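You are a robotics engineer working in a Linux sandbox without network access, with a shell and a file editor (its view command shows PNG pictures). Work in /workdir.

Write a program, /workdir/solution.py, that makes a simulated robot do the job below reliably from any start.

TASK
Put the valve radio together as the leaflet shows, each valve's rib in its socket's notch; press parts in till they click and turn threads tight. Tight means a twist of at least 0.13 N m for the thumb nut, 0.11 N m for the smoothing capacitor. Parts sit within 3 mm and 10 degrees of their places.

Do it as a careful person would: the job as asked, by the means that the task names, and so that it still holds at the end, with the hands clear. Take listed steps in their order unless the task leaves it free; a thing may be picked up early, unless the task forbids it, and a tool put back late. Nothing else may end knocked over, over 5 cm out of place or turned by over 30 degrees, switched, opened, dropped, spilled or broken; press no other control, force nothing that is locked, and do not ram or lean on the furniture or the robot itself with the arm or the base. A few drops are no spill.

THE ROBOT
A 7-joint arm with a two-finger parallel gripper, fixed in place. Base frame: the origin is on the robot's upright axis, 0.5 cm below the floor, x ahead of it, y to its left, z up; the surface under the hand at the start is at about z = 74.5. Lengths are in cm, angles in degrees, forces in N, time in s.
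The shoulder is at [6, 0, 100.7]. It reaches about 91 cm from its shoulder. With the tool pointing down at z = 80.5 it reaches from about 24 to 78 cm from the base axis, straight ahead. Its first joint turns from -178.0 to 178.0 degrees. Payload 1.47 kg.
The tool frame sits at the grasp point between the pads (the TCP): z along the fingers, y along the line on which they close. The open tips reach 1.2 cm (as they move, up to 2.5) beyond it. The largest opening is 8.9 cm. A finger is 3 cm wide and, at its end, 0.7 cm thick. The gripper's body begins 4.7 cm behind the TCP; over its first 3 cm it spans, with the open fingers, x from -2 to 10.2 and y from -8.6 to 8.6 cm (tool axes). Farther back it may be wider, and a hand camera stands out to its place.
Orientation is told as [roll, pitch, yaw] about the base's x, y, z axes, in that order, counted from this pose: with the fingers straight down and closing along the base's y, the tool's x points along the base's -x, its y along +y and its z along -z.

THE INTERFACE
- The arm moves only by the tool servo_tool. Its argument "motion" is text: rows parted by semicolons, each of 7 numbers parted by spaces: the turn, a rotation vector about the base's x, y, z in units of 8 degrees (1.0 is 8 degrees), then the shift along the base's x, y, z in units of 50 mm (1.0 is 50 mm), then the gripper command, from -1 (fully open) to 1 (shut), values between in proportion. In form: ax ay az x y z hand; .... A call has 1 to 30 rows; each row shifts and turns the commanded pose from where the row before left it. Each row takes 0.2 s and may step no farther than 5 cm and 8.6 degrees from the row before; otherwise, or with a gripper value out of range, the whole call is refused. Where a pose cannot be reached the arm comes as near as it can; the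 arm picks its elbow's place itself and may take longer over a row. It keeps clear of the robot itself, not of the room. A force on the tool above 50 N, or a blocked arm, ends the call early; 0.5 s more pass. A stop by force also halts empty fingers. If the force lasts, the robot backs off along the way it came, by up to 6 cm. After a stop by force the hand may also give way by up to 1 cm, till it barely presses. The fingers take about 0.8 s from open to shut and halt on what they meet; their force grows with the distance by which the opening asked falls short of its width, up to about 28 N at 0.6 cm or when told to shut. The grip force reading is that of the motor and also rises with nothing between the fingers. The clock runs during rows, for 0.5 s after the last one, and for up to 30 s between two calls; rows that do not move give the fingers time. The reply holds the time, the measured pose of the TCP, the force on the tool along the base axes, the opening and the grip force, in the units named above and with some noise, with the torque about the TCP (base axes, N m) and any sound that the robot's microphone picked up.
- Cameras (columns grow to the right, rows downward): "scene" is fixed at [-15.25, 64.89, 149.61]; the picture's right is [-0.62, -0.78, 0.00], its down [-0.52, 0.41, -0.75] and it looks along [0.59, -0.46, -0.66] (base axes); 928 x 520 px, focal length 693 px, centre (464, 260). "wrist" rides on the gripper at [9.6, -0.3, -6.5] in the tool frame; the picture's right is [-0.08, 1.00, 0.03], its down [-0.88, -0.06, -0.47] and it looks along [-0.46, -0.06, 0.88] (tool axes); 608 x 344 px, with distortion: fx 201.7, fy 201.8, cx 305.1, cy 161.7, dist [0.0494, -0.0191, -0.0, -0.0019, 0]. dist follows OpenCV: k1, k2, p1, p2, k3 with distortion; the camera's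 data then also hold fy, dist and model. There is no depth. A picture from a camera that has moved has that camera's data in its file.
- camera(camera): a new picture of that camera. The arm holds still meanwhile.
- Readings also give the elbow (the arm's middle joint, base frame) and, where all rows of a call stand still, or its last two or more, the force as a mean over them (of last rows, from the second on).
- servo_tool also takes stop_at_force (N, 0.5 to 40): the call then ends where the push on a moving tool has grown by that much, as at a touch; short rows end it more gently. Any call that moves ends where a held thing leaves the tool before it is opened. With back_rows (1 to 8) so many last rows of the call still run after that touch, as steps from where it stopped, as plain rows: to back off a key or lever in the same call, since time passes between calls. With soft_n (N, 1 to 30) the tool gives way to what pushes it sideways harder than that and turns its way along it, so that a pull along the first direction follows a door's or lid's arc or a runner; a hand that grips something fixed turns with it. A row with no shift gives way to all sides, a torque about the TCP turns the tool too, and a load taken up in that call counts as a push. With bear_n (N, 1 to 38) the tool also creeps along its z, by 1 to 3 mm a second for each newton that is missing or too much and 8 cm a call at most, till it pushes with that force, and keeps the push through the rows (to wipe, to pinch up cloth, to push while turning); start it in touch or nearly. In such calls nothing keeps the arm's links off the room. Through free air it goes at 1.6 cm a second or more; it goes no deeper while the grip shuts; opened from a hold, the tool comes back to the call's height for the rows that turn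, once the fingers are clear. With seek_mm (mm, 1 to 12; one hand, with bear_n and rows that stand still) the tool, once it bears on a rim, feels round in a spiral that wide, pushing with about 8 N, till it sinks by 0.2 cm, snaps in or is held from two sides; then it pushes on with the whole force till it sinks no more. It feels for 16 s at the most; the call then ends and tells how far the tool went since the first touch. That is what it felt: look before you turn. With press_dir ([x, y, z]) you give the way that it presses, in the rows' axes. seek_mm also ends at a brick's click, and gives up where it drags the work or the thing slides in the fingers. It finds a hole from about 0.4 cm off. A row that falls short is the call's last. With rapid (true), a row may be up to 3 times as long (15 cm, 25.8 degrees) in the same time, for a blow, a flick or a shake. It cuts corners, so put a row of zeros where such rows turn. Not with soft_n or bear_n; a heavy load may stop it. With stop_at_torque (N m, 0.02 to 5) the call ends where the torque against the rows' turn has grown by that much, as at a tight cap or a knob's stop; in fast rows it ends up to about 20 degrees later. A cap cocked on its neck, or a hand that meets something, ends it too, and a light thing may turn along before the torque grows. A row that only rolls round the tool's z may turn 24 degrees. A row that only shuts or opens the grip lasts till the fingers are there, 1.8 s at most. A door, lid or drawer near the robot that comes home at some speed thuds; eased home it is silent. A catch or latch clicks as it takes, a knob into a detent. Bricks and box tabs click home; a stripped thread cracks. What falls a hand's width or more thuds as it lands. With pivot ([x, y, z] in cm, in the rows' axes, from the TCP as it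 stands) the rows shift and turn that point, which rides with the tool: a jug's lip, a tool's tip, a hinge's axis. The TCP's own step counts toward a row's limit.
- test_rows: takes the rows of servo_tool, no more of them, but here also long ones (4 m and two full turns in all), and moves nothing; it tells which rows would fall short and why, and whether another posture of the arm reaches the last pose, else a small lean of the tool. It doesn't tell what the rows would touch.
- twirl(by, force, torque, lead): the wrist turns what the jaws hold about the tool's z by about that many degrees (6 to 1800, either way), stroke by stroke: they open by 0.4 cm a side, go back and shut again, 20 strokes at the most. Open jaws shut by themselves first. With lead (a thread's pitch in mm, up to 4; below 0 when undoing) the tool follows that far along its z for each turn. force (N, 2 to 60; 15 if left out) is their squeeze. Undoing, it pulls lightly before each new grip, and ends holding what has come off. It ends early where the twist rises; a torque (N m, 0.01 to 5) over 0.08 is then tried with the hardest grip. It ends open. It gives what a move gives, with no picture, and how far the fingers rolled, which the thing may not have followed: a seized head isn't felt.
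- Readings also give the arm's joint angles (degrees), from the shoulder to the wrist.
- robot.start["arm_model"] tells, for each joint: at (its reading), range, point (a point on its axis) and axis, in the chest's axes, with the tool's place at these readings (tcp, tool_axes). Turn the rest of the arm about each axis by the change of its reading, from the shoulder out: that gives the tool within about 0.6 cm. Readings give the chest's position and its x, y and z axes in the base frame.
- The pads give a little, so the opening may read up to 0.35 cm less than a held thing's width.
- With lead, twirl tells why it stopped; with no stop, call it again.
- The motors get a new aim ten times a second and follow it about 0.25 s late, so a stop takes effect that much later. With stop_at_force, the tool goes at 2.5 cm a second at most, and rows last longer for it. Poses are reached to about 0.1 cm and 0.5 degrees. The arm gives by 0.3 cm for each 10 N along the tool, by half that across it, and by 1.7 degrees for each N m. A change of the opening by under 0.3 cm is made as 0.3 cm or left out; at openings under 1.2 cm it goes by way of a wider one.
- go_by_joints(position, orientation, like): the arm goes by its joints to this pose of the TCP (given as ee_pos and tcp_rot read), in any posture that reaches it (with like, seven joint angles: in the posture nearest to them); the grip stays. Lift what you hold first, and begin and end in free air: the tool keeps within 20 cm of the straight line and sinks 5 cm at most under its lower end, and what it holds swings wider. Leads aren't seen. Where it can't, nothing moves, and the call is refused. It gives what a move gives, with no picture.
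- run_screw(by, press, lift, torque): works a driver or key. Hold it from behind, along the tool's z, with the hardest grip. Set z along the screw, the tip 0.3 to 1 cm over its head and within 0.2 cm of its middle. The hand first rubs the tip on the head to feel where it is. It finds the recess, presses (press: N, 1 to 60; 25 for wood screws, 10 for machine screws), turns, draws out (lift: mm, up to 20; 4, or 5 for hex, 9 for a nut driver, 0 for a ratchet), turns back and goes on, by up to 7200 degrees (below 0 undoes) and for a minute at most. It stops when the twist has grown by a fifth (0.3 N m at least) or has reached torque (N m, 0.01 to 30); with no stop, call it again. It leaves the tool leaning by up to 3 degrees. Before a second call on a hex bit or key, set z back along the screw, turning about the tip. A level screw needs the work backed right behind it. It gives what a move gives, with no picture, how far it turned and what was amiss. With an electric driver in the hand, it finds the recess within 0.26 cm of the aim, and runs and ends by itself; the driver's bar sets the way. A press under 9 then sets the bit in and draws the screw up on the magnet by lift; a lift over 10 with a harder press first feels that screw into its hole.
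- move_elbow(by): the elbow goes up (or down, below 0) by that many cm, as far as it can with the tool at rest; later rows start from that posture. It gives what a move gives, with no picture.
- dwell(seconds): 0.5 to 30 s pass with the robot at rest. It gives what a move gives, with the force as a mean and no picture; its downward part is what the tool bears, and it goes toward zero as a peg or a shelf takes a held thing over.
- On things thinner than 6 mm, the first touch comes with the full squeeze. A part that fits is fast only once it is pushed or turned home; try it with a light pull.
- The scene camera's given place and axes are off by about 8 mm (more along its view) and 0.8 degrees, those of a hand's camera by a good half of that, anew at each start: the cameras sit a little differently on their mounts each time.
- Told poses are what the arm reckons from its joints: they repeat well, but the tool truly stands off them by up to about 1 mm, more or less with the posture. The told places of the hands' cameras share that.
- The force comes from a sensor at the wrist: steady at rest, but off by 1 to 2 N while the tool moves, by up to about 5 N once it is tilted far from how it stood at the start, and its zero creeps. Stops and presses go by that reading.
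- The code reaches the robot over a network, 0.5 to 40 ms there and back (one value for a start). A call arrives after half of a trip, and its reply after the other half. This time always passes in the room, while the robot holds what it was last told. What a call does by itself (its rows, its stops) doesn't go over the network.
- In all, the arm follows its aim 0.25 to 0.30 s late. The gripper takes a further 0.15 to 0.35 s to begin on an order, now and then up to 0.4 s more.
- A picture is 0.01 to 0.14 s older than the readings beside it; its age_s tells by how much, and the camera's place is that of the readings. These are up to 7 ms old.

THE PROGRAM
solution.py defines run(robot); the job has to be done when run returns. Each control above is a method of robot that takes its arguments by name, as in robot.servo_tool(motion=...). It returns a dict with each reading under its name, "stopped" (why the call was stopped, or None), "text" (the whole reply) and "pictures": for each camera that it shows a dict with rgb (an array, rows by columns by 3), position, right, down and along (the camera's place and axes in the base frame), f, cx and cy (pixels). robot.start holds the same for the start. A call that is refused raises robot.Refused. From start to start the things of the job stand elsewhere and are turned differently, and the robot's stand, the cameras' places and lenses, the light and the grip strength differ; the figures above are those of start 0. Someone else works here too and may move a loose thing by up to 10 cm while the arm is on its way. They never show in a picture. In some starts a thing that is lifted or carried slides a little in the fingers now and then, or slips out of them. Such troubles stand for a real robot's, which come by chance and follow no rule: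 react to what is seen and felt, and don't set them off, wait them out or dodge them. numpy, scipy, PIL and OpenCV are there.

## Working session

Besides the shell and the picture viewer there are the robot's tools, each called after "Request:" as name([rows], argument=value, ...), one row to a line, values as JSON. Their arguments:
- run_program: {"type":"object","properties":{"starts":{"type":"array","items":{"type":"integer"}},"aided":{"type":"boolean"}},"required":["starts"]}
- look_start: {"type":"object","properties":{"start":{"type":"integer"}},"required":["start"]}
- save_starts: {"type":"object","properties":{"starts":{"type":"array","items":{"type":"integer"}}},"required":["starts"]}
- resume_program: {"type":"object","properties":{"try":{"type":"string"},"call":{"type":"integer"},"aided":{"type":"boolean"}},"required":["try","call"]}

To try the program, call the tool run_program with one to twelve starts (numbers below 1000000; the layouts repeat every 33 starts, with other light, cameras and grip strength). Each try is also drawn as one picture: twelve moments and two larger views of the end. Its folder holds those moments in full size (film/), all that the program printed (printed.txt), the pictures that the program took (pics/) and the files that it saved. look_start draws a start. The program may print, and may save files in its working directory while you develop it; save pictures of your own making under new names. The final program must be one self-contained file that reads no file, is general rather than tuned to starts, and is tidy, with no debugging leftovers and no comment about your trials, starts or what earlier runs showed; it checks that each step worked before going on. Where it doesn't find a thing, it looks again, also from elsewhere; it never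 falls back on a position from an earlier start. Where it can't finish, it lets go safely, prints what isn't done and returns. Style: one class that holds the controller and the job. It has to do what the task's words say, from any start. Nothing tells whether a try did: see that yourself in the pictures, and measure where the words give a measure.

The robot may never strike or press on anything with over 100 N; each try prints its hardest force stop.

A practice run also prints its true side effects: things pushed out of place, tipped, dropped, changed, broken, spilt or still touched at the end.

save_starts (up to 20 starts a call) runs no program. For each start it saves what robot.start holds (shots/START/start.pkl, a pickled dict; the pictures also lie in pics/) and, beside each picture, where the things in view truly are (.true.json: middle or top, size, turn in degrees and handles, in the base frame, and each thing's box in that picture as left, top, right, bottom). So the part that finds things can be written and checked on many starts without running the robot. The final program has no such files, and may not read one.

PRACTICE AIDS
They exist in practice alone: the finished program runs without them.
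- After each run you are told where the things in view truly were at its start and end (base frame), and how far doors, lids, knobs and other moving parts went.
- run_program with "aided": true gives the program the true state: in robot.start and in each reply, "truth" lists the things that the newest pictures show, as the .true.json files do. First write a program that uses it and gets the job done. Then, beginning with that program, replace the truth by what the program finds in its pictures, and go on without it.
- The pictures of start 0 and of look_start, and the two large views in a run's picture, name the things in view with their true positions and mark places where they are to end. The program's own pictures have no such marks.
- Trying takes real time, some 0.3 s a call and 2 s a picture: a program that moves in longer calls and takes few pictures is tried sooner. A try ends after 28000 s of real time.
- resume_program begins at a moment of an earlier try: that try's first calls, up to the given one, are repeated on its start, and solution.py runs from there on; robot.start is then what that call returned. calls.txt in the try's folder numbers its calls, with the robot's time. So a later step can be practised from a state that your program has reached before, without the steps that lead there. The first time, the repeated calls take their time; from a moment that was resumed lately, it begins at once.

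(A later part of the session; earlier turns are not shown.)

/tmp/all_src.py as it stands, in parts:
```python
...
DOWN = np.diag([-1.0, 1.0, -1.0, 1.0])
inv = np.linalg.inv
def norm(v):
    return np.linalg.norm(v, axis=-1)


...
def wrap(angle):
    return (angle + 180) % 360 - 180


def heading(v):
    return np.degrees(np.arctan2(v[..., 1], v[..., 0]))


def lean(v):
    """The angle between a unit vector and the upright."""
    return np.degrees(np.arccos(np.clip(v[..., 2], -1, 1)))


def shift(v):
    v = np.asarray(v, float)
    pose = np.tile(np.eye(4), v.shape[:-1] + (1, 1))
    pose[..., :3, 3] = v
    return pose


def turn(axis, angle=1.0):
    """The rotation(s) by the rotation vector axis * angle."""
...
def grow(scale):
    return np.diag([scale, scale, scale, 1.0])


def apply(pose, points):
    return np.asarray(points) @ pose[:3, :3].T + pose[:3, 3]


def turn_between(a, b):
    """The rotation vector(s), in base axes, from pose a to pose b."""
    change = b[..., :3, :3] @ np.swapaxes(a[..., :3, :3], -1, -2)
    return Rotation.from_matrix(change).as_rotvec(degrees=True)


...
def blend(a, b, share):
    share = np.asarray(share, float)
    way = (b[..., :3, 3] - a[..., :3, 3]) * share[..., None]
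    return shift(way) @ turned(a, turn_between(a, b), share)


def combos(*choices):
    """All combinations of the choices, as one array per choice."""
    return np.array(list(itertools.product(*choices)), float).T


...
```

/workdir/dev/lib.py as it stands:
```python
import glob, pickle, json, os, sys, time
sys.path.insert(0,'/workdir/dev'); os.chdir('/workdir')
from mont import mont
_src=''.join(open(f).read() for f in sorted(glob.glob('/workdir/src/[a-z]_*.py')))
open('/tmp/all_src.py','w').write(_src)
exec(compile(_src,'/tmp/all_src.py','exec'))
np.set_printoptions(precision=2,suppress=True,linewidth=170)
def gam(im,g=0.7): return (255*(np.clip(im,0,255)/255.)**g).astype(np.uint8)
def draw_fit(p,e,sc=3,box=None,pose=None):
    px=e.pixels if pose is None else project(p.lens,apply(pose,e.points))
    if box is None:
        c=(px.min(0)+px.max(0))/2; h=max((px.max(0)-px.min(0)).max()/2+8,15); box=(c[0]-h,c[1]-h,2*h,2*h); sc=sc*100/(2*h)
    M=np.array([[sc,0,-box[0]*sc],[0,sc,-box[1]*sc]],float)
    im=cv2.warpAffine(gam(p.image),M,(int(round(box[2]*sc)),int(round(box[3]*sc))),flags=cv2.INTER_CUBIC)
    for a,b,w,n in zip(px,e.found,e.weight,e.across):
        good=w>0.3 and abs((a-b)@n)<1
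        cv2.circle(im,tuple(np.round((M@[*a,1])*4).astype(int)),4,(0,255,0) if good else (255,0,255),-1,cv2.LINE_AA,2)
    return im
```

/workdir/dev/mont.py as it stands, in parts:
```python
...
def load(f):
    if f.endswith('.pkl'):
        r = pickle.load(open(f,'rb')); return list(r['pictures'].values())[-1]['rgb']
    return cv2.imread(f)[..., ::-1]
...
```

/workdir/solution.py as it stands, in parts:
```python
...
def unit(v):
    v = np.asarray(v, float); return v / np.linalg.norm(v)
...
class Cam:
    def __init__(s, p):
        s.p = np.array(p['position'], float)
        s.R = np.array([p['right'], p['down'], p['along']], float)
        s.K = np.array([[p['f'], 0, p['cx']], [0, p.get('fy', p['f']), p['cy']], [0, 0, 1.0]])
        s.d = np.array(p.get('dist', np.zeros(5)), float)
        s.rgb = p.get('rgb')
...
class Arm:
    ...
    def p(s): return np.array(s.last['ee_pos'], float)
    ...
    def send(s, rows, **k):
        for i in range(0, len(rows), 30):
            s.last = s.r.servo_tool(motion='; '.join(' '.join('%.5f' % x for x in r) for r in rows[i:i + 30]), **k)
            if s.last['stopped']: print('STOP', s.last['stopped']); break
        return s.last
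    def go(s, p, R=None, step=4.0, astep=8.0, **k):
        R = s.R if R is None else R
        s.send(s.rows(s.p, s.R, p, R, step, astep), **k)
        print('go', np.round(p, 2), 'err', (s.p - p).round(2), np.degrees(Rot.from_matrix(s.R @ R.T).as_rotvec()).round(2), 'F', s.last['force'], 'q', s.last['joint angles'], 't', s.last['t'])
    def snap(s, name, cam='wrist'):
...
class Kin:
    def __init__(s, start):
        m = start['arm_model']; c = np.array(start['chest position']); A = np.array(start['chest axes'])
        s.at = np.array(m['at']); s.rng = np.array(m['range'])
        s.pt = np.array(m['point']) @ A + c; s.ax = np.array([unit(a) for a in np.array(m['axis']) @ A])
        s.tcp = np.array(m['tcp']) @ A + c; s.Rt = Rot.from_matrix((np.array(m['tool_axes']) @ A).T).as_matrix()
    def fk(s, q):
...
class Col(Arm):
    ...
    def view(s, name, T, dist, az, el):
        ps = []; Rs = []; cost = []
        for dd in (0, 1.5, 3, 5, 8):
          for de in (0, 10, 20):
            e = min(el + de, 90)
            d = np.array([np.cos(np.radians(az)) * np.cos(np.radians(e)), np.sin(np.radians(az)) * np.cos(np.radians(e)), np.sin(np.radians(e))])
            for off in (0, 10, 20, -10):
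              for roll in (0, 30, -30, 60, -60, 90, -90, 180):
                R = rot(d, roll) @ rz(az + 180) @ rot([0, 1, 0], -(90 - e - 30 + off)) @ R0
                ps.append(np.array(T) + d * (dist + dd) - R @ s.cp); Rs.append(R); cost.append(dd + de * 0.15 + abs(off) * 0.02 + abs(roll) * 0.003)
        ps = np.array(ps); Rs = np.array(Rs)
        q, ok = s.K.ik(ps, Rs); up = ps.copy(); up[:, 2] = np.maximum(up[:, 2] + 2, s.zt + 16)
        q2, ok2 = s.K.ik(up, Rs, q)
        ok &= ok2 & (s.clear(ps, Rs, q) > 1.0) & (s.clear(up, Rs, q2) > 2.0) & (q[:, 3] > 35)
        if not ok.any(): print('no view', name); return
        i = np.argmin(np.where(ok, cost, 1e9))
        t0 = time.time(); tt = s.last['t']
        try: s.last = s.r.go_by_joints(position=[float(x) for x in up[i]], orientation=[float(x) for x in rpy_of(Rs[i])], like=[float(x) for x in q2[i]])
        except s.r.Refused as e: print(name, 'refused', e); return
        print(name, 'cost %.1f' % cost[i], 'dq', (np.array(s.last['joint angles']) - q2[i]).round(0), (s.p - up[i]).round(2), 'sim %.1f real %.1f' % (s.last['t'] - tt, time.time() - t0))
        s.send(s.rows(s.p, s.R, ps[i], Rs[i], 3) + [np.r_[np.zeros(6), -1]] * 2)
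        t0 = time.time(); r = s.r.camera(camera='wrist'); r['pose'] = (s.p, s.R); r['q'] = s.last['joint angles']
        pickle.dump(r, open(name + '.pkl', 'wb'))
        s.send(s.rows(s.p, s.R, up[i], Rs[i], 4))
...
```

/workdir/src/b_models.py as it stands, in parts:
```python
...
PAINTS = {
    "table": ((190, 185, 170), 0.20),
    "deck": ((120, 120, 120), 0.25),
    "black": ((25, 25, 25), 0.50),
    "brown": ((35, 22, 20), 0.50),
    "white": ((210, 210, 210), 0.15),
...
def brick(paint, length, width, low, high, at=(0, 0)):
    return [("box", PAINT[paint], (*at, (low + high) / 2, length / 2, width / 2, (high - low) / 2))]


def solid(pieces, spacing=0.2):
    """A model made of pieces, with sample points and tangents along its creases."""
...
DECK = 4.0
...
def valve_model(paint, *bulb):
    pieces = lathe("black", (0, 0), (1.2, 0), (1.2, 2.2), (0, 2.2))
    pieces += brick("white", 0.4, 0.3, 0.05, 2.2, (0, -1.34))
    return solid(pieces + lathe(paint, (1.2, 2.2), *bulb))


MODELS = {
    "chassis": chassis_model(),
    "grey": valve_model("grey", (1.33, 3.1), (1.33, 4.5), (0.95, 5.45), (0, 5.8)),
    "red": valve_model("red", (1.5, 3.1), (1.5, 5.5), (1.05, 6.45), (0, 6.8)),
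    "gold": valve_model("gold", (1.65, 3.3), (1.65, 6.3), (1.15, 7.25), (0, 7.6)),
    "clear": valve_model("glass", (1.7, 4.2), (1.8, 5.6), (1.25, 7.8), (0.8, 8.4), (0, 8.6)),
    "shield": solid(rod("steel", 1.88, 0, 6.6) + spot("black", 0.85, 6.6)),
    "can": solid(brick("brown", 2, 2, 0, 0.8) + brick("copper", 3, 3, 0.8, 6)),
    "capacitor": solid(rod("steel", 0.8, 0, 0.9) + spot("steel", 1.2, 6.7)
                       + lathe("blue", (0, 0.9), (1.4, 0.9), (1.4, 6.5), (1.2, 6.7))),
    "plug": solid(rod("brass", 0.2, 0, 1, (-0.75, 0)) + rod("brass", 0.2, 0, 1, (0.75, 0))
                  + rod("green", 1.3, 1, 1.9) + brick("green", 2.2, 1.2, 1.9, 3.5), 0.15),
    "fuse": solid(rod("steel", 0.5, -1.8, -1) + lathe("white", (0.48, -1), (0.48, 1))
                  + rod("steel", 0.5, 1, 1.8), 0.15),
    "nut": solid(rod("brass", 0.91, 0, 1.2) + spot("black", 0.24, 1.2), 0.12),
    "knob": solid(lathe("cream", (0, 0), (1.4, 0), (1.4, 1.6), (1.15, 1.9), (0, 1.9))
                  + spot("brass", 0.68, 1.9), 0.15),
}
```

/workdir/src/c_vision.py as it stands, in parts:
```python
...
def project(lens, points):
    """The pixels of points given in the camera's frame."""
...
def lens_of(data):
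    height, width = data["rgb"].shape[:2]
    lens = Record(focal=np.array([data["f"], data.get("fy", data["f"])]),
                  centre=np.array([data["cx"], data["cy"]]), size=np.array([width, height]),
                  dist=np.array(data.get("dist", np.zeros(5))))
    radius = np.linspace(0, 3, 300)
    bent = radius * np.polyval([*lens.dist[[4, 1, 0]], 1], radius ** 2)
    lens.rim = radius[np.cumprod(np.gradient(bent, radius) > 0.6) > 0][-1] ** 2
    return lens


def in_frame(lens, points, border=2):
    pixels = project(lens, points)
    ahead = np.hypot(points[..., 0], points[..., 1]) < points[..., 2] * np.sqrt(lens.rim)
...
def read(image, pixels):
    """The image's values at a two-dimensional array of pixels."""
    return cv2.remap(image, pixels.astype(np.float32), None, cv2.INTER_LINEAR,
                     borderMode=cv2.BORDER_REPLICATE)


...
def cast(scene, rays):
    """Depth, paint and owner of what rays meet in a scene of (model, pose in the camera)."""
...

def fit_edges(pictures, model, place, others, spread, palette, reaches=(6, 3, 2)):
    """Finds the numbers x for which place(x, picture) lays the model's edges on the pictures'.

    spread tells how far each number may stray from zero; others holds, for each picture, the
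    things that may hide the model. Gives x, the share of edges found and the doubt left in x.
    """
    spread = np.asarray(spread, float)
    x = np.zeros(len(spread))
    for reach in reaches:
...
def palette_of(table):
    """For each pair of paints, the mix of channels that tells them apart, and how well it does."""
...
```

View /workdir/v/m.png

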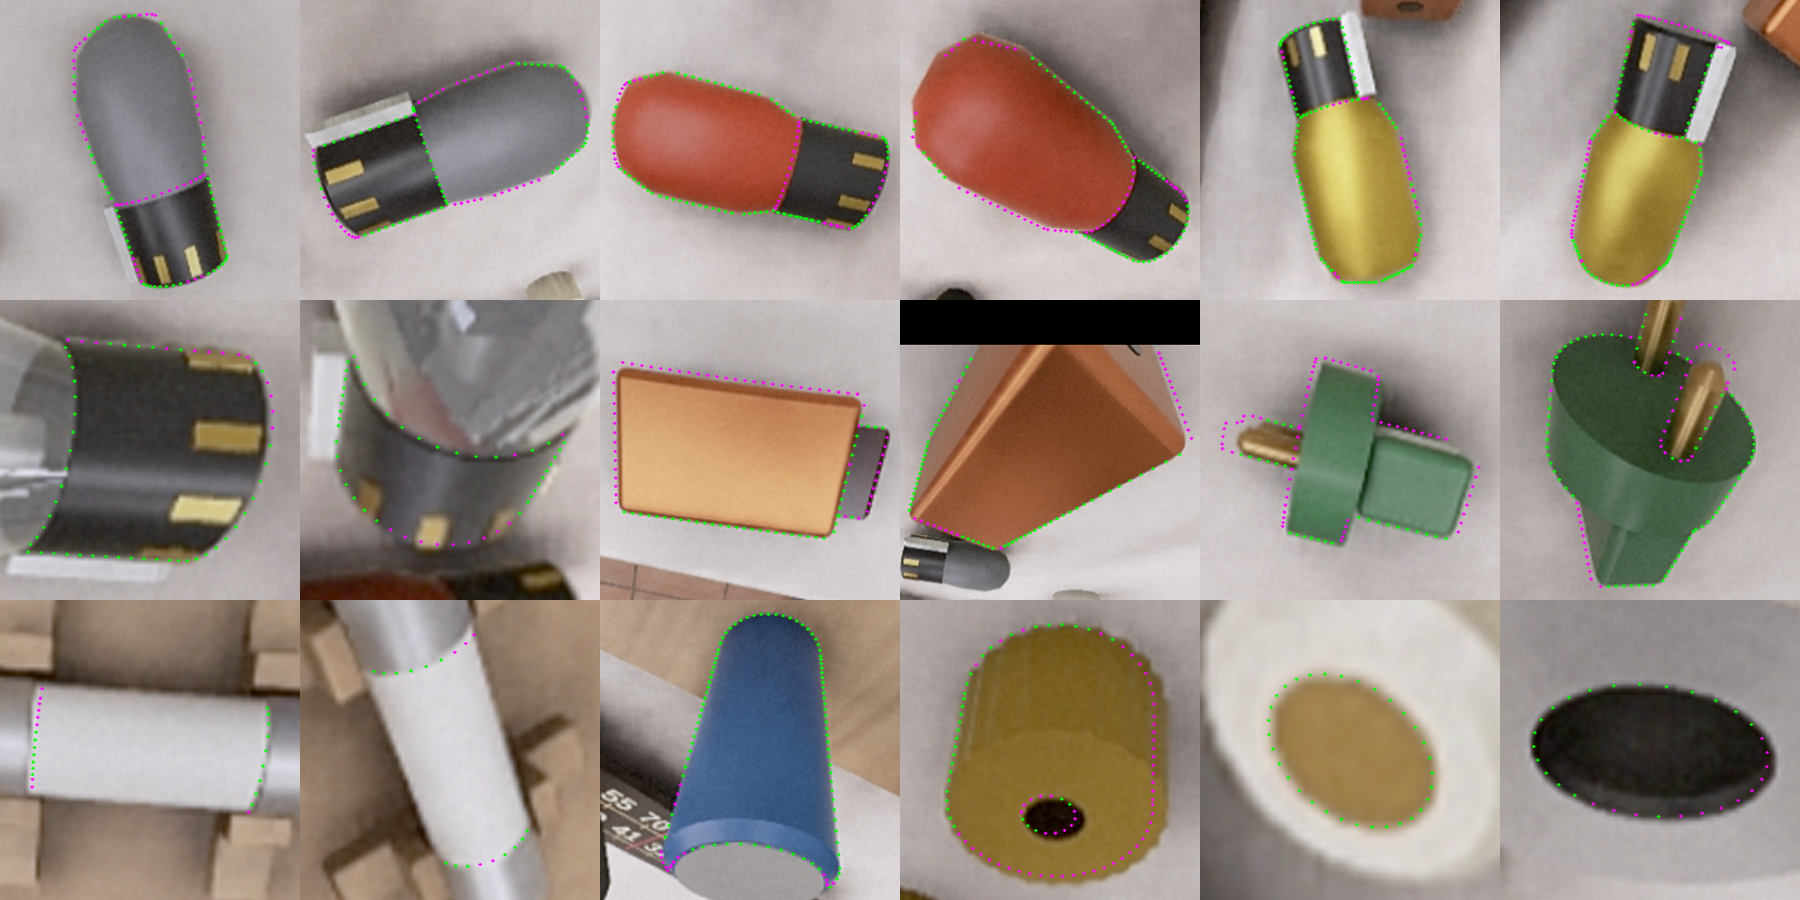

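```bash
cd /workdir; python3 - <<'EOF'
s=open('src/b_models.py').read()
for a,b in [('0.4, 0.3, 0.05, 2.2, (0, -1.34)','0.4, 0.4, 0.02, 2.18, (0, -1.39)'),('(1.33, 3.1), (1.33, 4.5), (0.95, 5.45), (0, 5.8)','(1.28, 3.1), (1.33, 4.5), (1.1, 5.2), (0.55, 5.7), (0, 5.8)'),
('(1.5, 3.1), (1.5, 5.5), (1.05, 6.45), (0, 6.8)','(1.46, 3.1), (1.5, 5.5), (1.09, 6.43), (0.45, 6.77), (0, 6.8)'),('(1.65, 3.3), (1.65, 6.3), (1.15, 7.25), (0, 7.6)','(1.6, 3.27), (1.65, 6.3), (1.29, 7.15), (0.5, 7.55), (0, 7.6)'),
('"black", 0.85, 6.6','"black", 0.89, 6.6'),('"copper", 3, 3, 0.8, 6','"copper", 2.92, 2.92, 0.82, 5.98'),('0.2, 0, 1, (','0.19, 0, 0.85, ('),('1.3, 1, 1.9) + brick("green", 2.2, 1.2, 1.9, 3.5)','1.3, 0.85, 1.75) + brick("green", 2.15, 1.12, 1.75, 3.2)'),('"brass", 0.91','"brass", 0.98'),('"black", 0.24','"black", 0.23'),('"brass", 0.68','"brass", 0.7')]:
    assert a in s,a; s=s.replace(a,b)
s=s.replace('''    "grey": valve_model''','''    "leaflet": solid(brick("white", 46, 32, -0.5, 0.3, (0, 16)), 2),
    "grey": valve_model''')
open('src/b_models.py','w').write(s)
EOF
cat > src/e_arm.py <<'EOF'
# ---------------------------------------------------------------- the arm and its room

WIDEST = 8.9


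def arm_of(start):
    model, chest = start["arm_model"], shift(start["chest position"])
    chest[:3, :3] = np.transpose(start["chest axes"])
    tool = shift(model["tcp"])
    tool[:3, :3] = Rotation.from_matrix(np.transpose(model["tool_axes"])).as_matrix()
    return Record(at=np.array(model["at"]), range=np.array(model["range"]), tool=chest @ tool,
                  points=apply(chest, model["point"]), axes=unit(model["axis"] @ chest[:3, :3].T))


def forward(arm, joints):
    """The tool's poses, and the joints' points and axes, for rows of joint angles."""
    steps = shift(arm.points) @ turn(arm.axes, joints - arm.at) @ shift(-arm.points)
    links = np.stack(list(itertools.accumulate(steps.swapaxes(0, 1), np.matmul)), 1)
    points = (links[..., :3, :3] @ arm.points[..., None])[..., 0] + links[..., :3, 3]
    return links[:, -1] @ arm.tool, points, (links[..., :3, :3] @ arm.axes[..., None])[..., 0]


def inverse(arm, poses, joints=None):
    """Joint angles with a high elbow for the tool's poses, and which of them are reached."""
    if joints is None:
        wrist = poses[:, :3, 3] - 24.7 * poses[:, :3, 2] - arm.points[0]
        joints = np.tile([0, 0, 0, 110.0, 0, 70, 0], (len(poses), 1))
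        joints[:, 0] = heading(wrist)
        joints[:, 1] = np.clip((norm(wrist[:, :2]) - 42) * 1.3, -40, 45)
        joints[:, 3] -= joints[:, 1]
        rest = inv(forward(arm, joints)[0]) @ poses
        joints[:, 6] = heading(np.c_[rest[:, 0, 0] + rest[:, 1, 1], rest[:, 1, 0] - rest[:, 0, 1]])
    joints = np.broadcast_to(joints, (len(poses), 7))
    ease = np.array([1, 1, 0.15, 1, 1, 1, 1])
    for _ in range(22):
        reached, points, axes = forward(arm, joints)
        error = np.c_[(poses - reached)[:, :3, 3] / 30, np.radians(turn_between(reached, poses))]
        rates = np.concatenate([np.cross(axes, reached[:, None, :3, 3] - points) / 30, axes], 2)
        rates *= ease[:, None]
        effort = np.linalg.solve(rates.swapaxes(1, 2) @ rates + 1e-3 * np.eye(6), error[..., None])
        step = np.degrees(rates @ effort)[..., 0] * ease
        step /= np.maximum(1, np.abs(step).max(1, keepdims=True) / 20)
        joints = np.clip(joints + step, arm.range[:, 0] + 4, arm.range[:, 1] - 4)
    return joints, (norm(error) < 2e-3) & (joints[:, 3] > 32) & (np.abs(joints[:, 6]) < 164)


def strain(joints):
    """How awkward postures are: near a joint's stop, stretched, folded or with a straight wrist."""
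    elbow, twist, wrist, roll = joints[:, 3], np.abs(joints[:, 4]), joints[:, 5], np.abs(joints[:, 6])
    excess = [(50 - elbow) / 15, (elbow - 150) / 15, (twist - 110) / 30, (20 - wrist) / 30,
              (roll - 145) / 15]
    return np.clip(excess, 0, 2).sum(0)


def arm_balls(arm, joints):
    """Balls that cover the forearm and the wrist."""
    _, points, axes = forward(arm, joints)
    wrist, flange = points[:, 5], points[:, 6]
    balls = [(wrist - axes[:, 4] * back, 6.8) for back in (5, 11, 18, 26, 34)]
    balls += [(wrist + axes[:, 5] * side, 5.5) for side in (-4, 4)]
    balls += [(flange + axes[:, 6] * out, size) for out, size in ((-9.7, 5.5), (-5.7, 5), (-1.5, 4.6))]
    return np.stack([centre for centre, _ in balls], 1), np.array([size for _, size in balls])


def tip(width):
    """How far the finger tips reach beyond the TCP at an opening."""
    return np.sqrt(5.5 ** 2 - (width / 2 - 0.9) ** 2) - 3.0


def hand_balls(width, eye):
    """Balls (x, y, z, radius) in the tool's frame that cover the hand and its camera."""
    finger = [(x, 0.35, -z, 0.36) for x in (-1.2, -0.4, 0.4, 1.2) for z in (0.3, 1.1, 1.9, 2.7)]
    finger += [(x * side, *ball) for side in (-1, 1) for x, ball in
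               ((0.8, (0.7, -3.7, 0.75)), (0.8, (1.3, -4.8, 1.0)), (0.5, (2.6, -6.1, 1.3)))]
    half = [ball + (0, width / 2, tip(width), 0) for ball in np.array(finger)]
    half += [(0, 0.3 * width + 4, tip(width) - 8.3, 1.8), (0, 2.2, -6.8, 2.2), (0, 2.8, -9.5, 3)]
    case = eye + (0.6, 0, -1)
    middle = [(0, 0, -6.8, 2.2), (0, 0, -10.5, 3.6), (0, 0, -13, 4.4), (*case, 2.9)]
    middle += [(*(case + ((3.5, 0, -14) - case) * share), 1.6) for share in (0.35, 0.6, 0.85)]
    return np.concatenate([half, np.array(half) * (1, -1, 1, 1), middle])


def hand_model(width):
    """The fingers and the palm, a little too large, as they hide things from the camera."""
    pieces, end = brick("finger", 5, 12, -14, -4.6), tip(width)
    for side in (-1, 1):
        pieces += brick("finger", 3.4, 1.4, end - 3.2, end + 0.2, (0, side * (width / 2 + 0.55)))
        pieces += brick("finger", 3.6, 2.4, end - 5, end - 2.8, (0, side * (width / 2 + 1.05)))
        pieces += brick("finger", 3.6, 4.6, -9, end - 4.4, (0, side * (width / 2 + 1.9)))
    return solid(pieces, 1)


def box_gap(offsets, half):
    out = np.abs(offsets) - half
    return norm(np.maximum(out, 0)) + np.minimum(out.max(-1), 0)


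def gap_to(model, points, sizes):
    """The room between balls, given in a model's frame, and that model."""
    gaps = box_gap(points - model.middle, model.high - model.middle) - sizes
    near = gaps < 2.5
    if near.any():
        close = points[near][:, None]
        x, y, r0, z0, r1, z1 = model.cone[model.cone[:, 5] - model.cone[:, 3] > 0.05].T
        round_ = np.stack([np.hypot(close[..., 0] - x, close[..., 1] - y),
                           close[..., 2] - (z0 + z1) / 2], -1)
        pieces = np.c_[box_gap(close - model.box[:, :3], model.box[:, 3:]),
                       box_gap(round_, np.c_[np.maximum(r0, r1), (z1 - z0) / 2])]
        gaps[near] = np.minimum(pieces.min(1) - np.broadcast_to(sizes, near.shape)[near], 2.5)
    return gaps


EOF
cat > src/d_find.py <<'EOF'
def sample(picture, image, points):
    """An image's values at points of the room, and whether the picture shows those points."""
    seen = apply(inv(picture.pose), points)
    pixels = project(picture.lens, seen)
    ahead = np.hypot(seen[..., 0], seen[..., 1]) < seen[..., 2] * np.sqrt(picture.lens.rim)
    return read(image, pixels), ahead & (read(picture.open, pixels) > 0.99)


def plan_view(pictures, images, points, sharpness=8):
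    """Blends the images at points of the room, favouring views from straight above."""
    total, weights = 0.0, 1e-12
    for picture, image in zip(pictures, images):
        values, shown = sample(picture, image, points)
        weight = (shown * unit(picture.pose[:3, 3] - points)[..., 2] ** sharpness)[..., None]
        total, weights = total + values * weight, weights + weight
    return (total / weights).astype(np.float32), weights[..., 0]


def level_grid(middle, half, step, height):
    ticks = np.arange(-round(half / step), round(half / step) + 1) * step
    x, y = np.meshgrid(ticks + middle[0], ticks + middle[1])
    return np.stack([x, y, 0 * x + height], -1)


def tones(rgb):
    """Brightness and two measures of hue, which a change of light only shifts."""
    mix = np.float32([[1 / 3, 1, 0.5], [1 / 3, -1, 0.5], [1 / 3, 0, -1]])
    return np.log(np.float32(rgb) + 20) @ mix


def spot_chassis(pictures, middle, table_height, palette):
    """The rough pose of the chassis, by its pattern from above, and how well that matches."""
    step = 0.5
    x, y = np.meshgrid(np.arange(-17.5, 17.6, step), np.arange(-9.5, 9.6, step))
    rays = np.c_[x.ravel(), y.ravel(), np.full(x.size, -200.0)]
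    paints = cast([(MODELS["chassis"], shift(-204 * Z) @ grow(0.975))], rays)[1].reshape(x.shape)
    pattern = cv2.GaussianBlur(tones(palette.colours[paints]), None, 1.2)
    grid = level_grid(middle, 90, step, table_height + DECK)
    plan = cv2.GaussianBlur(tones(plan_view(pictures, [p.image for p in pictures], grid)[0]), None, 1.2)
    plan, pattern = (image - cv2.GaussianBlur(image, None, 5) for image in (plan, pattern))
    centre, found = len(grid) // 2, []
    for angle in range(0, 360, 4):
        spun = cv2.warpAffine(plan, cv2.getRotationMatrix2D((centre, centre), angle, 1), None)
        _, score, _, corner = cv2.minMaxLoc(cv2.matchTemplate(spun, pattern, cv2.TM_CCOEFF_NORMED))
        offset = (np.array(corner) - centre) * step + (17.5, 9.5)
        found.append((score, shift([*middle[:2], table_height]) @ turn(Z, angle) @ shift([*offset, 0])))
    return max(found, key=lambda entry: entry[0])


def spot_leaflet(pictures, chassis):
    """The leaning sheet behind the chassis: the plane on which the pictures agree best."""
    u, v = np.meshgrid(np.arange(-60.0, 61), np.arange(1.0, 31))
    sheet = np.stack([u, v, 0 * u], -1)
    greys = [cv2.GaussianBlur(tones(picture.image)[..., 0], None, 1.5) for picture in pictures]

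    def judge(angle, distance):
        pose = chassis @ shift(distance * Y) @ turn(Z, angle) @ turn(X, 60)
        prints = []
        for picture, grey in zip(pictures, greys):
            values, shown = sample(picture, grey, apply(pose, sheet))
            prints.append(np.tanh(8 * (values - cv2.GaussianBlur(values, None, 2))) * shown)
        agreement = sum(a * b for a, b in itertools.combinations(prints, 2)).mean(0)
        agreement = ndimage.gaussian_filter1d(ndimage.uniform_filter1d(agreement, 43), 2)
        return agreement.max(), angle, distance, pose @ shift(u[0, agreement.argmax()] * X)

    def best(angles, distances):
        return max(map(judge, *combos(angles, distances)), key=lambda entry: entry[0])

    _, angle, distance, _ = best(range(-44, 45, 4), np.arange(12, 48, 1.2))
    score, _, _, pose = best(angle + np.arange(-4, 5), distance + np.arange(-1.2, 1.3, 0.3))
    return score, pose


EOF
cat > src/f_motion.py <<'EOF'
# ---------------------------------------------------------------- the job

class RadioBuilder:
    """Holds the controller and the job. A step that goes wrong raises RuntimeError."""

    def __init__(self, robot):
        self.robot, self.state = robot, robot.start
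        self.arm = arm_of(robot.start)
        self.shoulder = self.arm.points[0]
        self.lens = lens_of(robot.start["pictures"]["wrist"])
        self.eye_told = inv(self.tool) @ self.camera_pose(robot.start["pictures"]["wrist"])
        self.eye_fix = np.eye(4)
        self.gain = np.ones(3, np.float32)
        self.palette = palette_of(PAINTS["table"][0])
        self.table, self.scale, self.unknown_height = 74.5, 0.975, 30.0
        self.things, self.held, self.width = [], None, WIDEST

    # ---- readings

    @property
    def tool(self):
        pose = shift(self.state["ee_pos"])
        pose[:3, :3] = Rotation.from_euler("xyz", self.state["tcp_rot"], degrees=True).as_matrix()
        return pose @ DOWN

    @property
    def joints(self):
        return np.array(self.state["joint angles"], float)

    @property
    def eye(self):
        return self.eye_told @ self.eye_fix

    @staticmethod
    def camera_pose(data):
        pose = shift(data["position"])
        pose[:3, :3] = np.c_[data["right"], data["down"], data["along"]]
        return pose

    # ---- planning

    def room(self, points, sizes, ignore=(), slack=0.0):
        """The least room that rows of balls have; the table may be nearer by the slack."""
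        gaps = points[..., 2] - sizes - self.table - self.unknown_height + slack
        low, high = points.min((0, 1)) - 10, points.max((0, 1)) + 10
        for thing in self.things:
            model = MODELS[thing.kind]
            middle = apply(thing.pose, model.middle * self.scale)
            far = norm(middle - np.clip(middle, low, high)) > norm(model.high - model.middle)
            if not (far or thing is self.held or any(thing is other for other in ignore)):
                local = apply(inv(thing.pose @ grow(self.scale)), points)
                gaps = np.minimum(gaps, gap_to(model, local, sizes / self.scale) * self.scale)
        return gaps.min(1)

    def hand_room(self, poses, width=None, ignore=(), slack=0.0):
        """The room round the hand at poses; all but the fingers' ends are given some to spare."""
        balls = hand_balls(self.width if width is None else width, self.eye[:3, 3])
        points = balls[:, :3] @ poses[:, :3, :3].swapaxes(1, 2) + poses[:, None, :3, 3]
        sizes = balls[:, 3] + 0.3 * (balls[:, 3] > 1.2)
        column = norm(points[..., :2] - self.shoulder[:2]) - sizes
        column -= np.where(points[..., 2] > self.shoulder[2] - 12, 14, 8)
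        return np.minimum(self.room(points, sizes, ignore, slack), column.min(1))

    def load_room(self, poses, ignore=(), slack=0.0):
        if self.held is None:
            return np.full(len(poses), np.inf)
        points = MODELS[self.held.kind].points
        points = apply(self.held.grip, points[::len(points) // 70 + 1] * self.scale)
        points = points @ poses[:, :3, :3].swapaxes(1, 2) + poses[:, None, :3, 3]
        return self.room(points, 0.0, ignore, slack)

    def arm_room(self, joints):
        return self.room(*arm_balls(self.arm, joints)) - 1.0

    def body_room(self, poses, joints):
        return np.min([self.hand_room(poses), self.load_room(poses), self.arm_room(joints)], 0)

    def choose(self, poses, costs, room_of, need, wish=1.5):
        """The cheapest of the tool's poses that has room and is within reach, or None."""
        best, order = None, np.argsort(costs)
        for first in range(0, len(order), 150):
            batch = order[first:first + 150]
            if costs[batch[0]] >= (best.cost if best else np.inf):
                break
            room = room_of(poses[batch])
            batch, room = batch[room > need], room[room > need]
            if not len(batch):
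                continue
            joints, reached = inverse(self.arm, poses[batch])
            total = costs[batch] + strain(joints) + np.abs(joints - self.joints).max(1) / 300
            total += 2 * np.clip((wish - room) / (wish - need), 0, 1) ** 2
            total[~reached | (self.arm_room(joints) < 0.5)] = np.inf
            if total.min() < (best.cost if best else np.inf):
                at = total.argmin()
                best = Record(index=batch[at], pose=poses[batch[at]], joints=joints[at], cost=total[at])
        return best

    # ---- moving

    def command(self, control, **arguments):
        try:
            self.state = getattr(self.robot, control)(**arguments)
        except self.robot.Refused as refusal:
            raise RuntimeError(f"{control} was refused: {refusal}") from refusal
        return self.state["stopped"]

    def run_rows(self, rows, jaw=None, **options):
        """Sends rows of turn (degrees) and shift (cm); tells why they stopped, if they did."""
        jaw = (1.0 if self.held else 1 - 2 * self.width / WIDEST) if jaw is None else jaw
        for first in range(0, len(rows), 30):
            text = "; ".join(" ".join(f"{value:.5f}" for value in (*row[:3] / 8, *row[3:] / 5, jaw))
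                             for row in rows[first:first + 30])
            if self.command("servo_tool", motion=text, **options):
                break
        return self.state["stopped"]

    def rows_through(self, goals, step=4.0, swing=8.0):
        rows = []
        for a, b in zip([self.tool] + goals, goals):
            whole = np.r_[turn_between(a, b), (b - a)[:3, 3]]
            count = int(max(norm(whole[:3]) / swing, norm(whole[3:]) / step)) + 1
            rows += [whole / count] * count
        return rows

    def glide(self, *goals, step=4.0, swing=8.0, **options):
        """Moves in straight lines through free air."""
        if self.run_rows(self.rows_through(list(goals), step, swing), **options):
            raise RuntimeError(f"a move was stopped: {self.state['stopped']}")

    def line_is_free(self, goals, joints):
        """Whether straight lines through the goals have room and end in about that posture."""
        poses = np.concatenate([blend(a, b, np.linspace(0, 1, 10))
                                for a, b in zip([self.tool] + goals, goals)])
        seeds = np.linspace(self.joints, joints, len(poses))
        along, reached = inverse(self.arm, poses, seeds)
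        if not reached[2:].all() or np.abs(np.diff(along, axis=0)).max() > 16:
            return False
        room = self.body_room(poses, along)
        return room.min() > min(room[0] - 0.1, room[-1] - 0.1, 1.5)

    def raised(self, pose, height=11.0):
        """The pose lifted till the hand and its load are that high over the table."""
        lowest = (apply(pose, hand_balls(self.width, self.eye[:3, 3])[:, :3])[:, 2] - 1.5).min()
        if self.held:
            points = apply(pose @ self.held.grip, MODELS[self.held.kind].points * self.scale)
            lowest = min(lowest, points[:, 2].min())
        rise = max(0.0, self.table + height - lowest)
        out = (pose[:3, 3] - 24.7 * pose[:3, 2] - self.shoulder) * (1, 1, 0)
        return shift(rise * (Z - 0.3 * (norm(out) > 62) * unit(out))) @ pose

    def swing_to(self, pose, joints):
        angles = Rotation.from_matrix((pose @ DOWN)[:3, :3]).as_euler("xyz", degrees=True)
        if self.command("go_by_joints", position=pose[:3, 3].tolist(), orientation=angles.tolist(),
                        like=joints.tolist()):
            raise RuntimeError(f"a move was stopped: {self.state['stopped']}")

    def travel(self, goal, joints):
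        """Takes the tool to a pose in free air: straight if it can, else over everything."""
        near = np.abs(joints - self.joints).max() < 75
        if near and self.line_is_free([goal], joints):
            return self.glide(goal)
        for height in (9, 14, 19, 25, 32, 40):
            ends = np.array([self.raised(self.tool, height), self.raised(goal, height)])
            if near and self.line_is_free([*ends, goal], joints):
                return self.glide(*ends, goal)
            postures, reached = inverse(self.arm, ends, np.array([self.joints, joints]))
            path = np.linspace(*postures, 40)
            room = self.body_room(forward(self.arm, path)[0], path)
            if reached[1] and room.min() > min(2.2, room[0] - 0.1 if height > 30 else 2.2):
                if norm((ends[0] - self.tool)[:3, 3]) > 0.3:
                    self.glide(ends[0])
                self.swing_to(ends[1], postures[1])
                if norm((goal - self.tool)[:3, 3]) > 0.3:
                    self.glide(goal)
                return None
        raise RuntimeError("no free way for the arm")

    # ---- looking

    def snap(self):
        """A picture of the hand camera, with a mask of what the fingers leave open."""
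        data = self.robot.camera(camera="wrist")["pictures"]["wrist"]
        picture = Record(lens=self.lens, rgb=data["rgb"], told=self.camera_pose(data),
                         hand=hand_model(self.state["opening"]))
        return self.develop(picture)

    def develop(self, picture):
        """Applies what is known of the camera's mount and colour cast to a picture."""
        picture.pose, picture.image = picture.told @ self.eye_fix, picture.rgb * self.gain
        owner = cast([(picture.hand, inv(self.eye))], self.lens.rays.reshape(-1, 3))[2]
        free = np.float32(owner < 0).reshape(self.lens.rays.shape[:2])
        picture.open = np.pad(cv2.resize(free, self.lens.size)[2:-2, 2:-2], 2)
        return picture

    def look_at(self, target, distance, bearing=0.0, slant=0.0, spin=None, strict=1.0):
        """Takes a picture from about that distance, bearing and slant off the upright."""
        more, swerve, tilt, roll = combos((0, 3, 7, 12), (0, -18, 18, -36, 36),
                                          (0, -18, 18, -36, 36), range(0, 360, 30))
        cameras = (shift(target) @ turn(Z, bearing) @ turn(Y, slant + tilt) @ turn(X, swerve)
                   @ shift((distance + more)[:, None] * Z) @ turn(Z, roll) @ DOWN @ turn(X, -5))
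        poses = cameras @ inv(self.eye)
        costs = strict * (more / 5 + np.hypot(swerve, tilt) / 20) + (lean(-poses[:, :3, 2]) / 60) ** 2
        if spin is not None:
            costs += np.abs(wrap(heading(poses[:, :3, 0]) - spin)) / 60
        choice = self.choose(poses, costs, self.hand_room, 1.5, 2.4)
        if choice is None:
            raise RuntimeError("no place to look from")
        self.travel(choice.pose, choice.joints)
        self.run_rows([np.zeros(6)])
        return self.snap()

    def around(self, picture, thing):
        """What may hide a thing in a picture, or lie behind it."""
        others = [other for other in self.things if other is not thing and other is not self.held
                  and norm((other.pose - thing.pose)[:3, 3]) < 32]
        scene = [(MODELS[other.kind], inv(picture.pose) @ other.pose @ grow(self.scale))
                 for other in others]
        if self.held and self.held is not thing:
            scene.append((MODELS[self.held.kind], inv(self.eye) @ self.held.grip @ grow(self.scale)))
        return scene + [(picture.hand, inv(self.eye))]

EOF
cat > src/g_survey.py <<'EOF'
    # ---- finding the things

    def spot_at(self, radius, bearing):
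        """The point of the table at that distance and bearing from the shoulder."""
        return np.r_[self.shoulder[:2], self.table] + radius * turn(Z, bearing)[:3, 0]

    def calibrate(self, pictures, reaches):
        """Fits the chassis's place and size, the table's height and the camera's mount at once."""
        pose, scale = self.chassis.pose, self.scale

        def mount(x):
            return shift(x[5:8]) @ turn(x[8:11])

        def place(x, picture):
            moved = shift(x[:3]) @ pose @ turn(Z, x[3])
            return inv(picture.told @ mount(x)) @ moved @ grow(scale + x[4])

        fit = fit_edges(pictures, MODELS["chassis"], place,
                        [self.around(picture, self.chassis) for picture in pictures],
                        [1, 1, 1, 3, 0.03, 0.2, 0.2, 0.2, 0.3, 0.3, 0.3], self.palette, reaches)
        self.chassis.pose = shift(fit.x[:3]) @ pose @ turn(Z, fit.x[3])
        self.table, self.scale, self.eye_fix = self.chassis.pose[2, 3], scale + fit.x[4], mount(fit.x)
        for picture in pictures:
            self.develop(picture)
        log("calibrate", fit.support, fit.x, fit.doubt * 10)  #dev
        return fit.support

    def balance(self, pictures):
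        """Takes the colour cast from the grey deck, then the colour of the table round it."""
        grid = level_grid((0, 0), 24, 0.5, 0)
        edge = (np.abs(grid[..., :2]) - (18, 10)).max(-1)
        grid[edge < 0, 2] = DECK
        plan, weight = plan_view(pictures, [np.float32(picture.rgb) for picture in pictures],
                                 apply(self.chassis.pose, grid * self.scale))
        self.gain = np.float32(PAINTS["deck"][0] / np.median(plan[(edge < -1) & (weight > 0.01)], 0))
        self.palette = palette_of(np.median(plan[(edge > 3) & (edge < 9) & (weight > 0.01)], 0) * self.gain)
        for picture in pictures:
            self.develop(picture)

    def find_chassis(self):
        pictures = []
        for radius, bearings in ((40, (60, 15, -30)), (52, (-55, -10, 35, 80))):
            pictures += [self.look_at(self.spot_at(radius, bearing), 44) for bearing in bearings]
            score, pose = spot_chassis(pictures, self.shoulder, self.table, self.palette)
            log("chassis", score, pose[:3, 3], heading(pose[:3, 0]))  #dev
            if score > 0.5:
                break
        else:
            raise RuntimeError("the chassis was not found")
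        self.chassis = Record(kind="chassis", pose=pose)
        self.things = [self.chassis]
        self.balance(pictures)
        self.calibrate(pictures, (5, 3, 2))
        keep("high", pictures)  #dev
        pose, along = self.chassis.pose, heading(self.chassis.pose[:3, 0])
        fronts = [self.look_at(apply(pose, (side * 4, 14, 8)), 42, along - 90 + side * 25, 40)
                  for side in (1, 0, -1)]
        score, sheet = spot_leaflet(fronts, pose)
        self.things.append(Record(kind="leaflet", pose=sheet))
        self.unknown_height = 9.0
        close = [self.look_at(apply(pose, (x, 1, DECK)), 19, along + bearing, slant, along + spin)
                 for x, bearing, slant, spin in ((-7, 225, 40, 225), (-3, 180, 20, 180), (0, 90, 25, 90),
                                                 (3, 0, 20, 0), (5, -45, 40, -45))]
        self.balance(close)
        if self.calibrate(pictures + fronts + close, (8, 5, 3, 2)) < 0.3:
            raise RuntimeError("the chassis does not look as it should")
        self.things[1].pose = spot_leaflet(fronts, self.chassis.pose)[1]
        log("leaflet", score, inv(self.chassis.pose) @ self.things[1].pose[:, 3])  #dev
        keep("fronts", fronts); keep("close", close)  #dev
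        return pictures

EOF
cat > src/y_job.py <<'EOF'
    def build(self):
        high = self.find_chassis()
        spots = [self.spot_at(34, b) for b in range(-75, 120, 35)] + [self.spot_at(60, b) for b in range(110, -90, -21)]
        plan, w = plan_view(high, [p.image for p in high], np.array(spots)[:, None] + level_grid((0, 0), 10, 2, 0).reshape(-1, 3))
        on = (norm((tones(plan) - tones(self.palette.colours[0])) * (0.3, 1, 1)) < 0.2).mean(1)
        log("on table", on)
        low = []
        for spot, o in zip(spots, on):
            if o > 0.15:
                try: low.append(self.look_at(spot, 26))
                except RuntimeError as e: log(e)
        keep("low", low); keep_state(self)


def run(robot):
    RadioBuilder(robot).build()
EOF
cat > src/z_dev.py <<'EOF'
import pickle as _pk, time as _tm
_T0 = _tm.time(); _LOG = [None]; _B = [None]; _N = [0]
np.set_printoptions(precision=2, suppress=True, linewidth=200)
def log(*a):
    if _LOG[0] is None: print(*[round(float(x), 2) if isinstance(x, (float, np.floating)) else x for x in a]); return
    print("[%d %.0f/%.0f]" % (_N[0], _B[0].state["t"], _tm.time() - _T0), *[round(float(x), 2) if isinstance(x, (float, np.floating)) else x for x in a], file=_LOG[0], flush=True)
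def keep(name, pictures):
    if _LOG[0]: _pk.dump([Record(rgb=p.rgb, told=p.told, hand=p.hand) for p in pictures], open(name + ".pkl", "wb"))
def keep_state(b, name="state"):
    if _LOG[0]: _pk.dump({k: v for k, v in b.__dict__.items() if k not in ("robot",)}, open(name + ".pkl", "wb"))
class _Spy:
    def __init__(s, r): s._r = r; s.start = r.start; s.Refused = r.Refused
    def __getattr__(s, n):
        def call(**k):
            _N[0] += 1
            r = getattr(s._r, n)(**k)
            if r.get("stopped"): log("STOPPED", n, r["stopped"])
            return r
        return call
def run(robot):
    _LOG[0] = open("log.txt", "w"); _B[0] = b = RadioBuilder(_Spy(robot))
    b.build(); log("end"); print("real %.0f cpu %.0f" % (_tm.time() - _T0, _tm.process_time()))
EOF
python3 - <<'EOF'
s=open('/workdir/src/c_vision.py').read()
s=s.replace('''[-1] ** 2
    return lens''','''[-1] ** 2
    pixels = np.stack(np.meshgrid(np.arange(1.5, width, 4), np.arange(1.5, height, 4)), -1)
    flat = (pixels - lens.centre) / lens.focal
    flat = unit(flat) * np.interp(norm(flat), np.maximum.accumulate(bent), radius)[..., None]
    lens.rays = np.dstack([flat, np.ones(flat.shape[:2])])
    return lens''')
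open('/workdir/src/c_vision.py','w').write(s)
EOF
cat > build.sh <<'EOF'
#!/bin/bash
cd /workdir
if [ "$1" = final ]; then cat src/[a-y]_*.py | grep -v '#dev$' > solution.py; else cat src/[a-z]_*.py $1 > solution.py; fi
python3 -c "exec(open('/workdir/solution.py').read())"
EOF
chmod +x build.sh; ./build.sh
cat > /tmp/t.py <<'EOF'
import sys; sys.path.insert(0,'/workdir/dev')
from lib import *
class Fake:
    Refused=ValueError
    def __init__(s,k): s.start=pickle.load(open(f'shots/{k}/start.pkl','rb'))
for k in (0,1,16,19):
    b=RadioBuilder(Fake(k)); d=b.state['pictures']['wrist']
    t=time.time(); p=b.develop(Record(lens=b.lens,rgb=d['rgb'],told=b.camera_pose(d),hand=hand_model(8.88)))
    sc,T=spot_chassis([p],b.shoulder,74.5,b.palette); print(sc,T[:3,3],heading(T[:3,0]),time.time()-t,b.lens.rim)
    b.chassis=Record(kind='chassis',pose=T); b.things=[b.chassis]; b.balance([p]); b.calibrate([p],(5,3,2))
    b.travel=lambda g,j: print('travel',g[:3,3],j,b.line_is_free([g],j),b.raised(g)[:3,3]); b.run_rows=lambda r:0; b.snap=lambda:0
    t=time.time(); b.look_at(b.spot_at(40,60),44); print(time.time()-t)
EOF
python3 /tmp/t.py
```

```text
1.0 [-37.46  73.71  74.5 ] 76.0 1.0790531635284424 2.943691905012248
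calibrate 0.0 [0. 0. 0. 0. 0. 0. 0. 0. 0. 0. 0.] [10.  10.  10.  30.   0.3  2.   2.   2.   3.   3.   3. ]
travel [ 32.22  35.93 108.89] [  44.08    5.44    0.06   90.42   17.05   99.37 -139.68] True [ 32.22  35.93 108.89]
0.020429372787475586
1.0 [-7.52 73.26 74.5 ] 72.0 1.0519750118255615 3.2980503573785533
calibrate 0.0 [0. 0. 0. 0. 0. 0. 0. 0. 0. 0. 0.] [10.  10.  10.  30.   0.3  2.   2.   2.   3.   3.   3. ]
travel [ 31.36  34.7  109.02] [  42.45    4.43    0.06   91.93   19.19  101.66 -132.45] True [ 31.36  34.7  109.02]
0.020930767059326172
1.0 [-38.21  74.91  74.5 ] 76.0 1.0456080436706543 8.880001342266866
calibrate 0.0 [0. 0. 0. 0. 0. 0. 0. 0. 0. 0. 0.] [10.  10.  10.  30.   0.3  2.   2.   2.   3.   3.   3. ]
travel [ 31.24  32.3  108.83] [  39.46   -6.3     0.03  104.96   20.83   92.34 -117.56] True [ 31.24  32.3  108.83]
0.02086925506591797
1.0 [-7.5  73.24 74.5 ] 72.0 1.0740904808044434 4.916824196597354
calibrate 0.0 [0. 0. 0. 0. 0. 0. 0. 0. 0. 0. 0.] [10.  10.  10.  30.   0.3  2.   2.   2.   3.   3.   3. ]
travel [ 31.56  31.61 109.1 ] [  39.32   -8.17    0.02  106.31   19.52   91.02 -115.94] True [ 31.56  31.61 109.1 ]
0.020353317260742188
numpy/_core/fromnumeric.py:3860: RuntimeWarning: Mean of empty slice.
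  return _methods._mean(a, axis=axis, dtype=dtype,
numpy/_core/_methods.py:136: RuntimeWarning: invalid value encountered in divide
  ret = um.true_divide(
```

```bash
cd /workdir; python3 - <<'EOF'
s=open('/workdir/src/d_find.py').read()
s=s.replace('''    centre, found = len(grid) // 2, []
''','''    grain = np.float32(np.indices(plan.shape).sum(0) % 2) * 0.04  # keeps blank areas from matching
    centre, found = len(grid) // 2, []
''').replace("angle, 1), None)","angle, 1), None) + grain")
open('/workdir/src/d_find.py','w').write(s)
EOF
python3 /tmp/t.py 2>&1 | grep -v travel; ./build.sh
```

```text
0.7634623646736145 [42.26  9.86 74.5 ] -100.0 0.9751520156860352 2.943691905012248
calibrate 0.81 [ 0.04 -0.38 -0.23 -1.61 -0.02  0.01  0.   -0.01 -0.01  0.08  0.02] [3.04 4.15 7.41 3.1  0.17 1.97 1.96 1.98 1.87 1.99 2.73]
0.020463943481445312
0.7043746113777161 [53.89  3.52 74.5 ] -84.00000000000003 0.9912965297698975 3.2980503573785533
calibrate 0.86 [ 0.37 -0.01 -0.33 -1.63 -0.02  0.   -0.01 -0.02 -0.23  0.08  0.05] [4.34 4.83 6.62 3.04 0.16 1.97 1.96 1.98 1.69 1.89 2.6 ]
0.0201413631439209
0.5917763113975525 [42.27  4.26 74.5 ] -100.0 0.9832513332366943 8.880001342266866
calibrate 0.88 [ 0.54 -0.27 -0.28 -2.31 -0.03  0.01 -0.01 -0.02  0.09 -0.09 -0.06] [5.1  5.41 6.03 3.25 0.15 1.97 1.96 1.98 1.97 1.96 2.69]
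0.019888639450073242
0.7470138072967529 [40.54 14.19 74.5 ] -87.99999999999999 1.027635097503662 4.916824196597354
calibrate 0.84 [-0.07 -0.41  0.01  0.52  0.01  0.02  0.    0.   -0.16 -0.19 -0.1 ] [2.63 3.92 7.18 3.12 0.19 1.97 1.96 1.98 2.27 2.17 2.79]
0.020845890045166016
```

Request:
run_program(starts=[7,19], aided=true)

```text
start 7: the program ran to its end; ended at 70 s after 63 calls; force stops 0; side effects: none; picture: runs/008_start7/film.png
truly, at the start (base frame, cm): radio chassis middle [34.7, 35.0, 78.8], turned -37.0 degrees; round shield middle [42.4, 46.7, 77.4], turned 103.0 degrees; round shield middle [3.8, 66.0, 77.4], turned 116.0 degrees; dial plate middle [62.8, 2.8, 75.7], turned 59.0 degrees; grey radio valve middle [17.3, 51.2, 75.5], turned 107.0 degrees; grey radio valve middle [25.4, 82.0, 75.4], turned 99.0 degrees; red radio valve middle [0.9, 50.1, 75.6], turned 61.0 degrees; gold radio valve middle [34.5, 65.3, 75.8], turned -41.0 degrees; clear radio valve middle [12.4, 73.3, 75.8], turned 50.0 degrees; square coil can middle [18.5, 29.3, 75.7], turned 31.0 degrees; cream knob middle [62.4, 28.0, 75.2], turned 121.0 degrees; thumb nut middle [-1.1, 58.6, 74.9], turned -3.0 degrees; square coil can middle [22.7, 60.6, 75.7], turned 21.0 degrees; cream knob middle [13.2, 58.0, 75.2], turned -180.0 degrees; thumb nut middle [57.8, 27.2, 74.9], turned 43.0 degrees; smoothing capacitor middle [30.5, 14.1, 75.6], turned 78.0 degrees
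truly, at the end (base frame, cm): radio chassis middle [34.7, 35.0, 78.8], turned -37.0 degrees; round shield middle [42.4, 46.7, 77.4], turned 103.0 degrees; round shield middle [3.8, 66.0, 77.4], turned 116.0 degrees; dial plate middle [62.8, 2.8, 75.7], turned 59.0 degrees; grey radio valve middle [17.3, 51.2, 75.5], turned 107.0 degrees; grey radio valve middle [25.4, 82.0, 75.4], turned 99.0 degrees; red radio valve middle [0.9, 50.1, 75.6], turned 61.0 degrees; gold radio valve middle [34.5, 65.3, 75.8], turned -41.0 degrees; clear radio valve middle [12.4, 73.3, 75.8], turned 50.0 degrees; square coil can middle [18.5, 29.3, 75.7], turned 31.0 degrees; cream knob middle [62.4, 28.0, 75.2], turned 121.0 degrees; thumb nut middle [-1.1, 58.6, 74.9], turned -3.0 degrees; square coil can middle [22.7, 60.6, 75.7], turned 21.0 degrees; cream knob middle [13.2, 58.0, 75.2], turned -180.0 degrees; thumb nut middle [57.8, 27.2, 74.9], turned 43.0 degrees; smoothing capacitor middle [30.5, 14.1, 75.6], turned 78.0 degrees
real 42 cpu 4

start 19: the program ran to its end; ended at 78 s after 66 calls; force stops 0; side effects: none; picture: runs/008_start19/film.png
truly, at the start (base frame, cm): radio chassis middle [40.7, 14.8, 78.4], turned -87.0 degrees; round shield middle [26.6, 60.1, 77.0], turned 164.0 degrees; round shield middle [54.9, 33.2, 77.0], turned -133.0 degrees; dial plate middle [45.9, -26.6, 75.0], turned -179.0 degrees; grey radio valve middle [23.3, 42.3, 74.9], turned -91.0 degrees; grey radio valve middle [35.1, 53.0, 74.9], turned -78.0 degrees; red radio valve middle [43.2, 46.5, 75.0], turned 2.0 degrees; gold radio valve middle [51.4, 47.9, 75.2], turned 129.0 degrees; clear radio valve middle [33.1, 43.6, 75.3], turned 57.0 degrees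; square coil can middle [47.0, 57.4, 75.1], turned -57.0 degrees; cream knob middle [26.9, 18.5, 74.5], turned 168.0 degrees; thumb nut middle [27.0, 3.7, 74.2], turned -137.0 degrees; square coil can middle [24.9, 28.8, 75.1], turned -68.0 degrees; cream knob middle [57.5, 60.0, 74.5], turned 93.0 degrees; thumb nut middle [27.5, -1.2, 74.2], turned 118.0 degrees; smoothing capacitor middle [58.3, 7.4, 75.0], turned -58.0 degrees
truly, at the end (base frame, cm): radio chassis middle [40.7, 14.8, 78.4], turned -87.0 degrees; round shield middle [26.6, 60.1, 77.0], turned 164.0 degrees; round shield middle [54.9, 33.2, 77.0], turned -133.0 degrees; dial plate middle [45.9, -26.6, 75.0], turned -179.0 degrees; grey radio valve middle [23.3, 42.3, 74.9], turned -91.0 degrees; grey radio valve middle [35.1, 53.0, 74.9], turned -78.0 degrees; red radio valve middle [43.2, 46.5, 75.0], turned 2.0 degrees; gold radio valve middle [51.4, 47.9, 75.2], turned 129.0 degrees; clear radio valve middle [33.1, 43.6, 75.3], turned 57.0 degrees; square coil can middle [47.0, 57.4, 75.1], turned -57.0 degrees; cream knob middle [26.9, 18.5, 74.5], turned 168.0 degrees; thumb nut middle [27.0, 3.7, 74.2], turned -137.0 degrees; square coil can middle [24.9, 28.8, 75.1], turned -68.0 degrees; cream knob middle [57.5, 60.0, 74.5], turned 93.0 degrees; thumb nut middle [27.5, -1.2, 74.2], turned 118.0 degrees; smoothing capacitor middle [58.3, 7.4, 75.0], turned -58.0 degrees
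real 46 cpu 4
```

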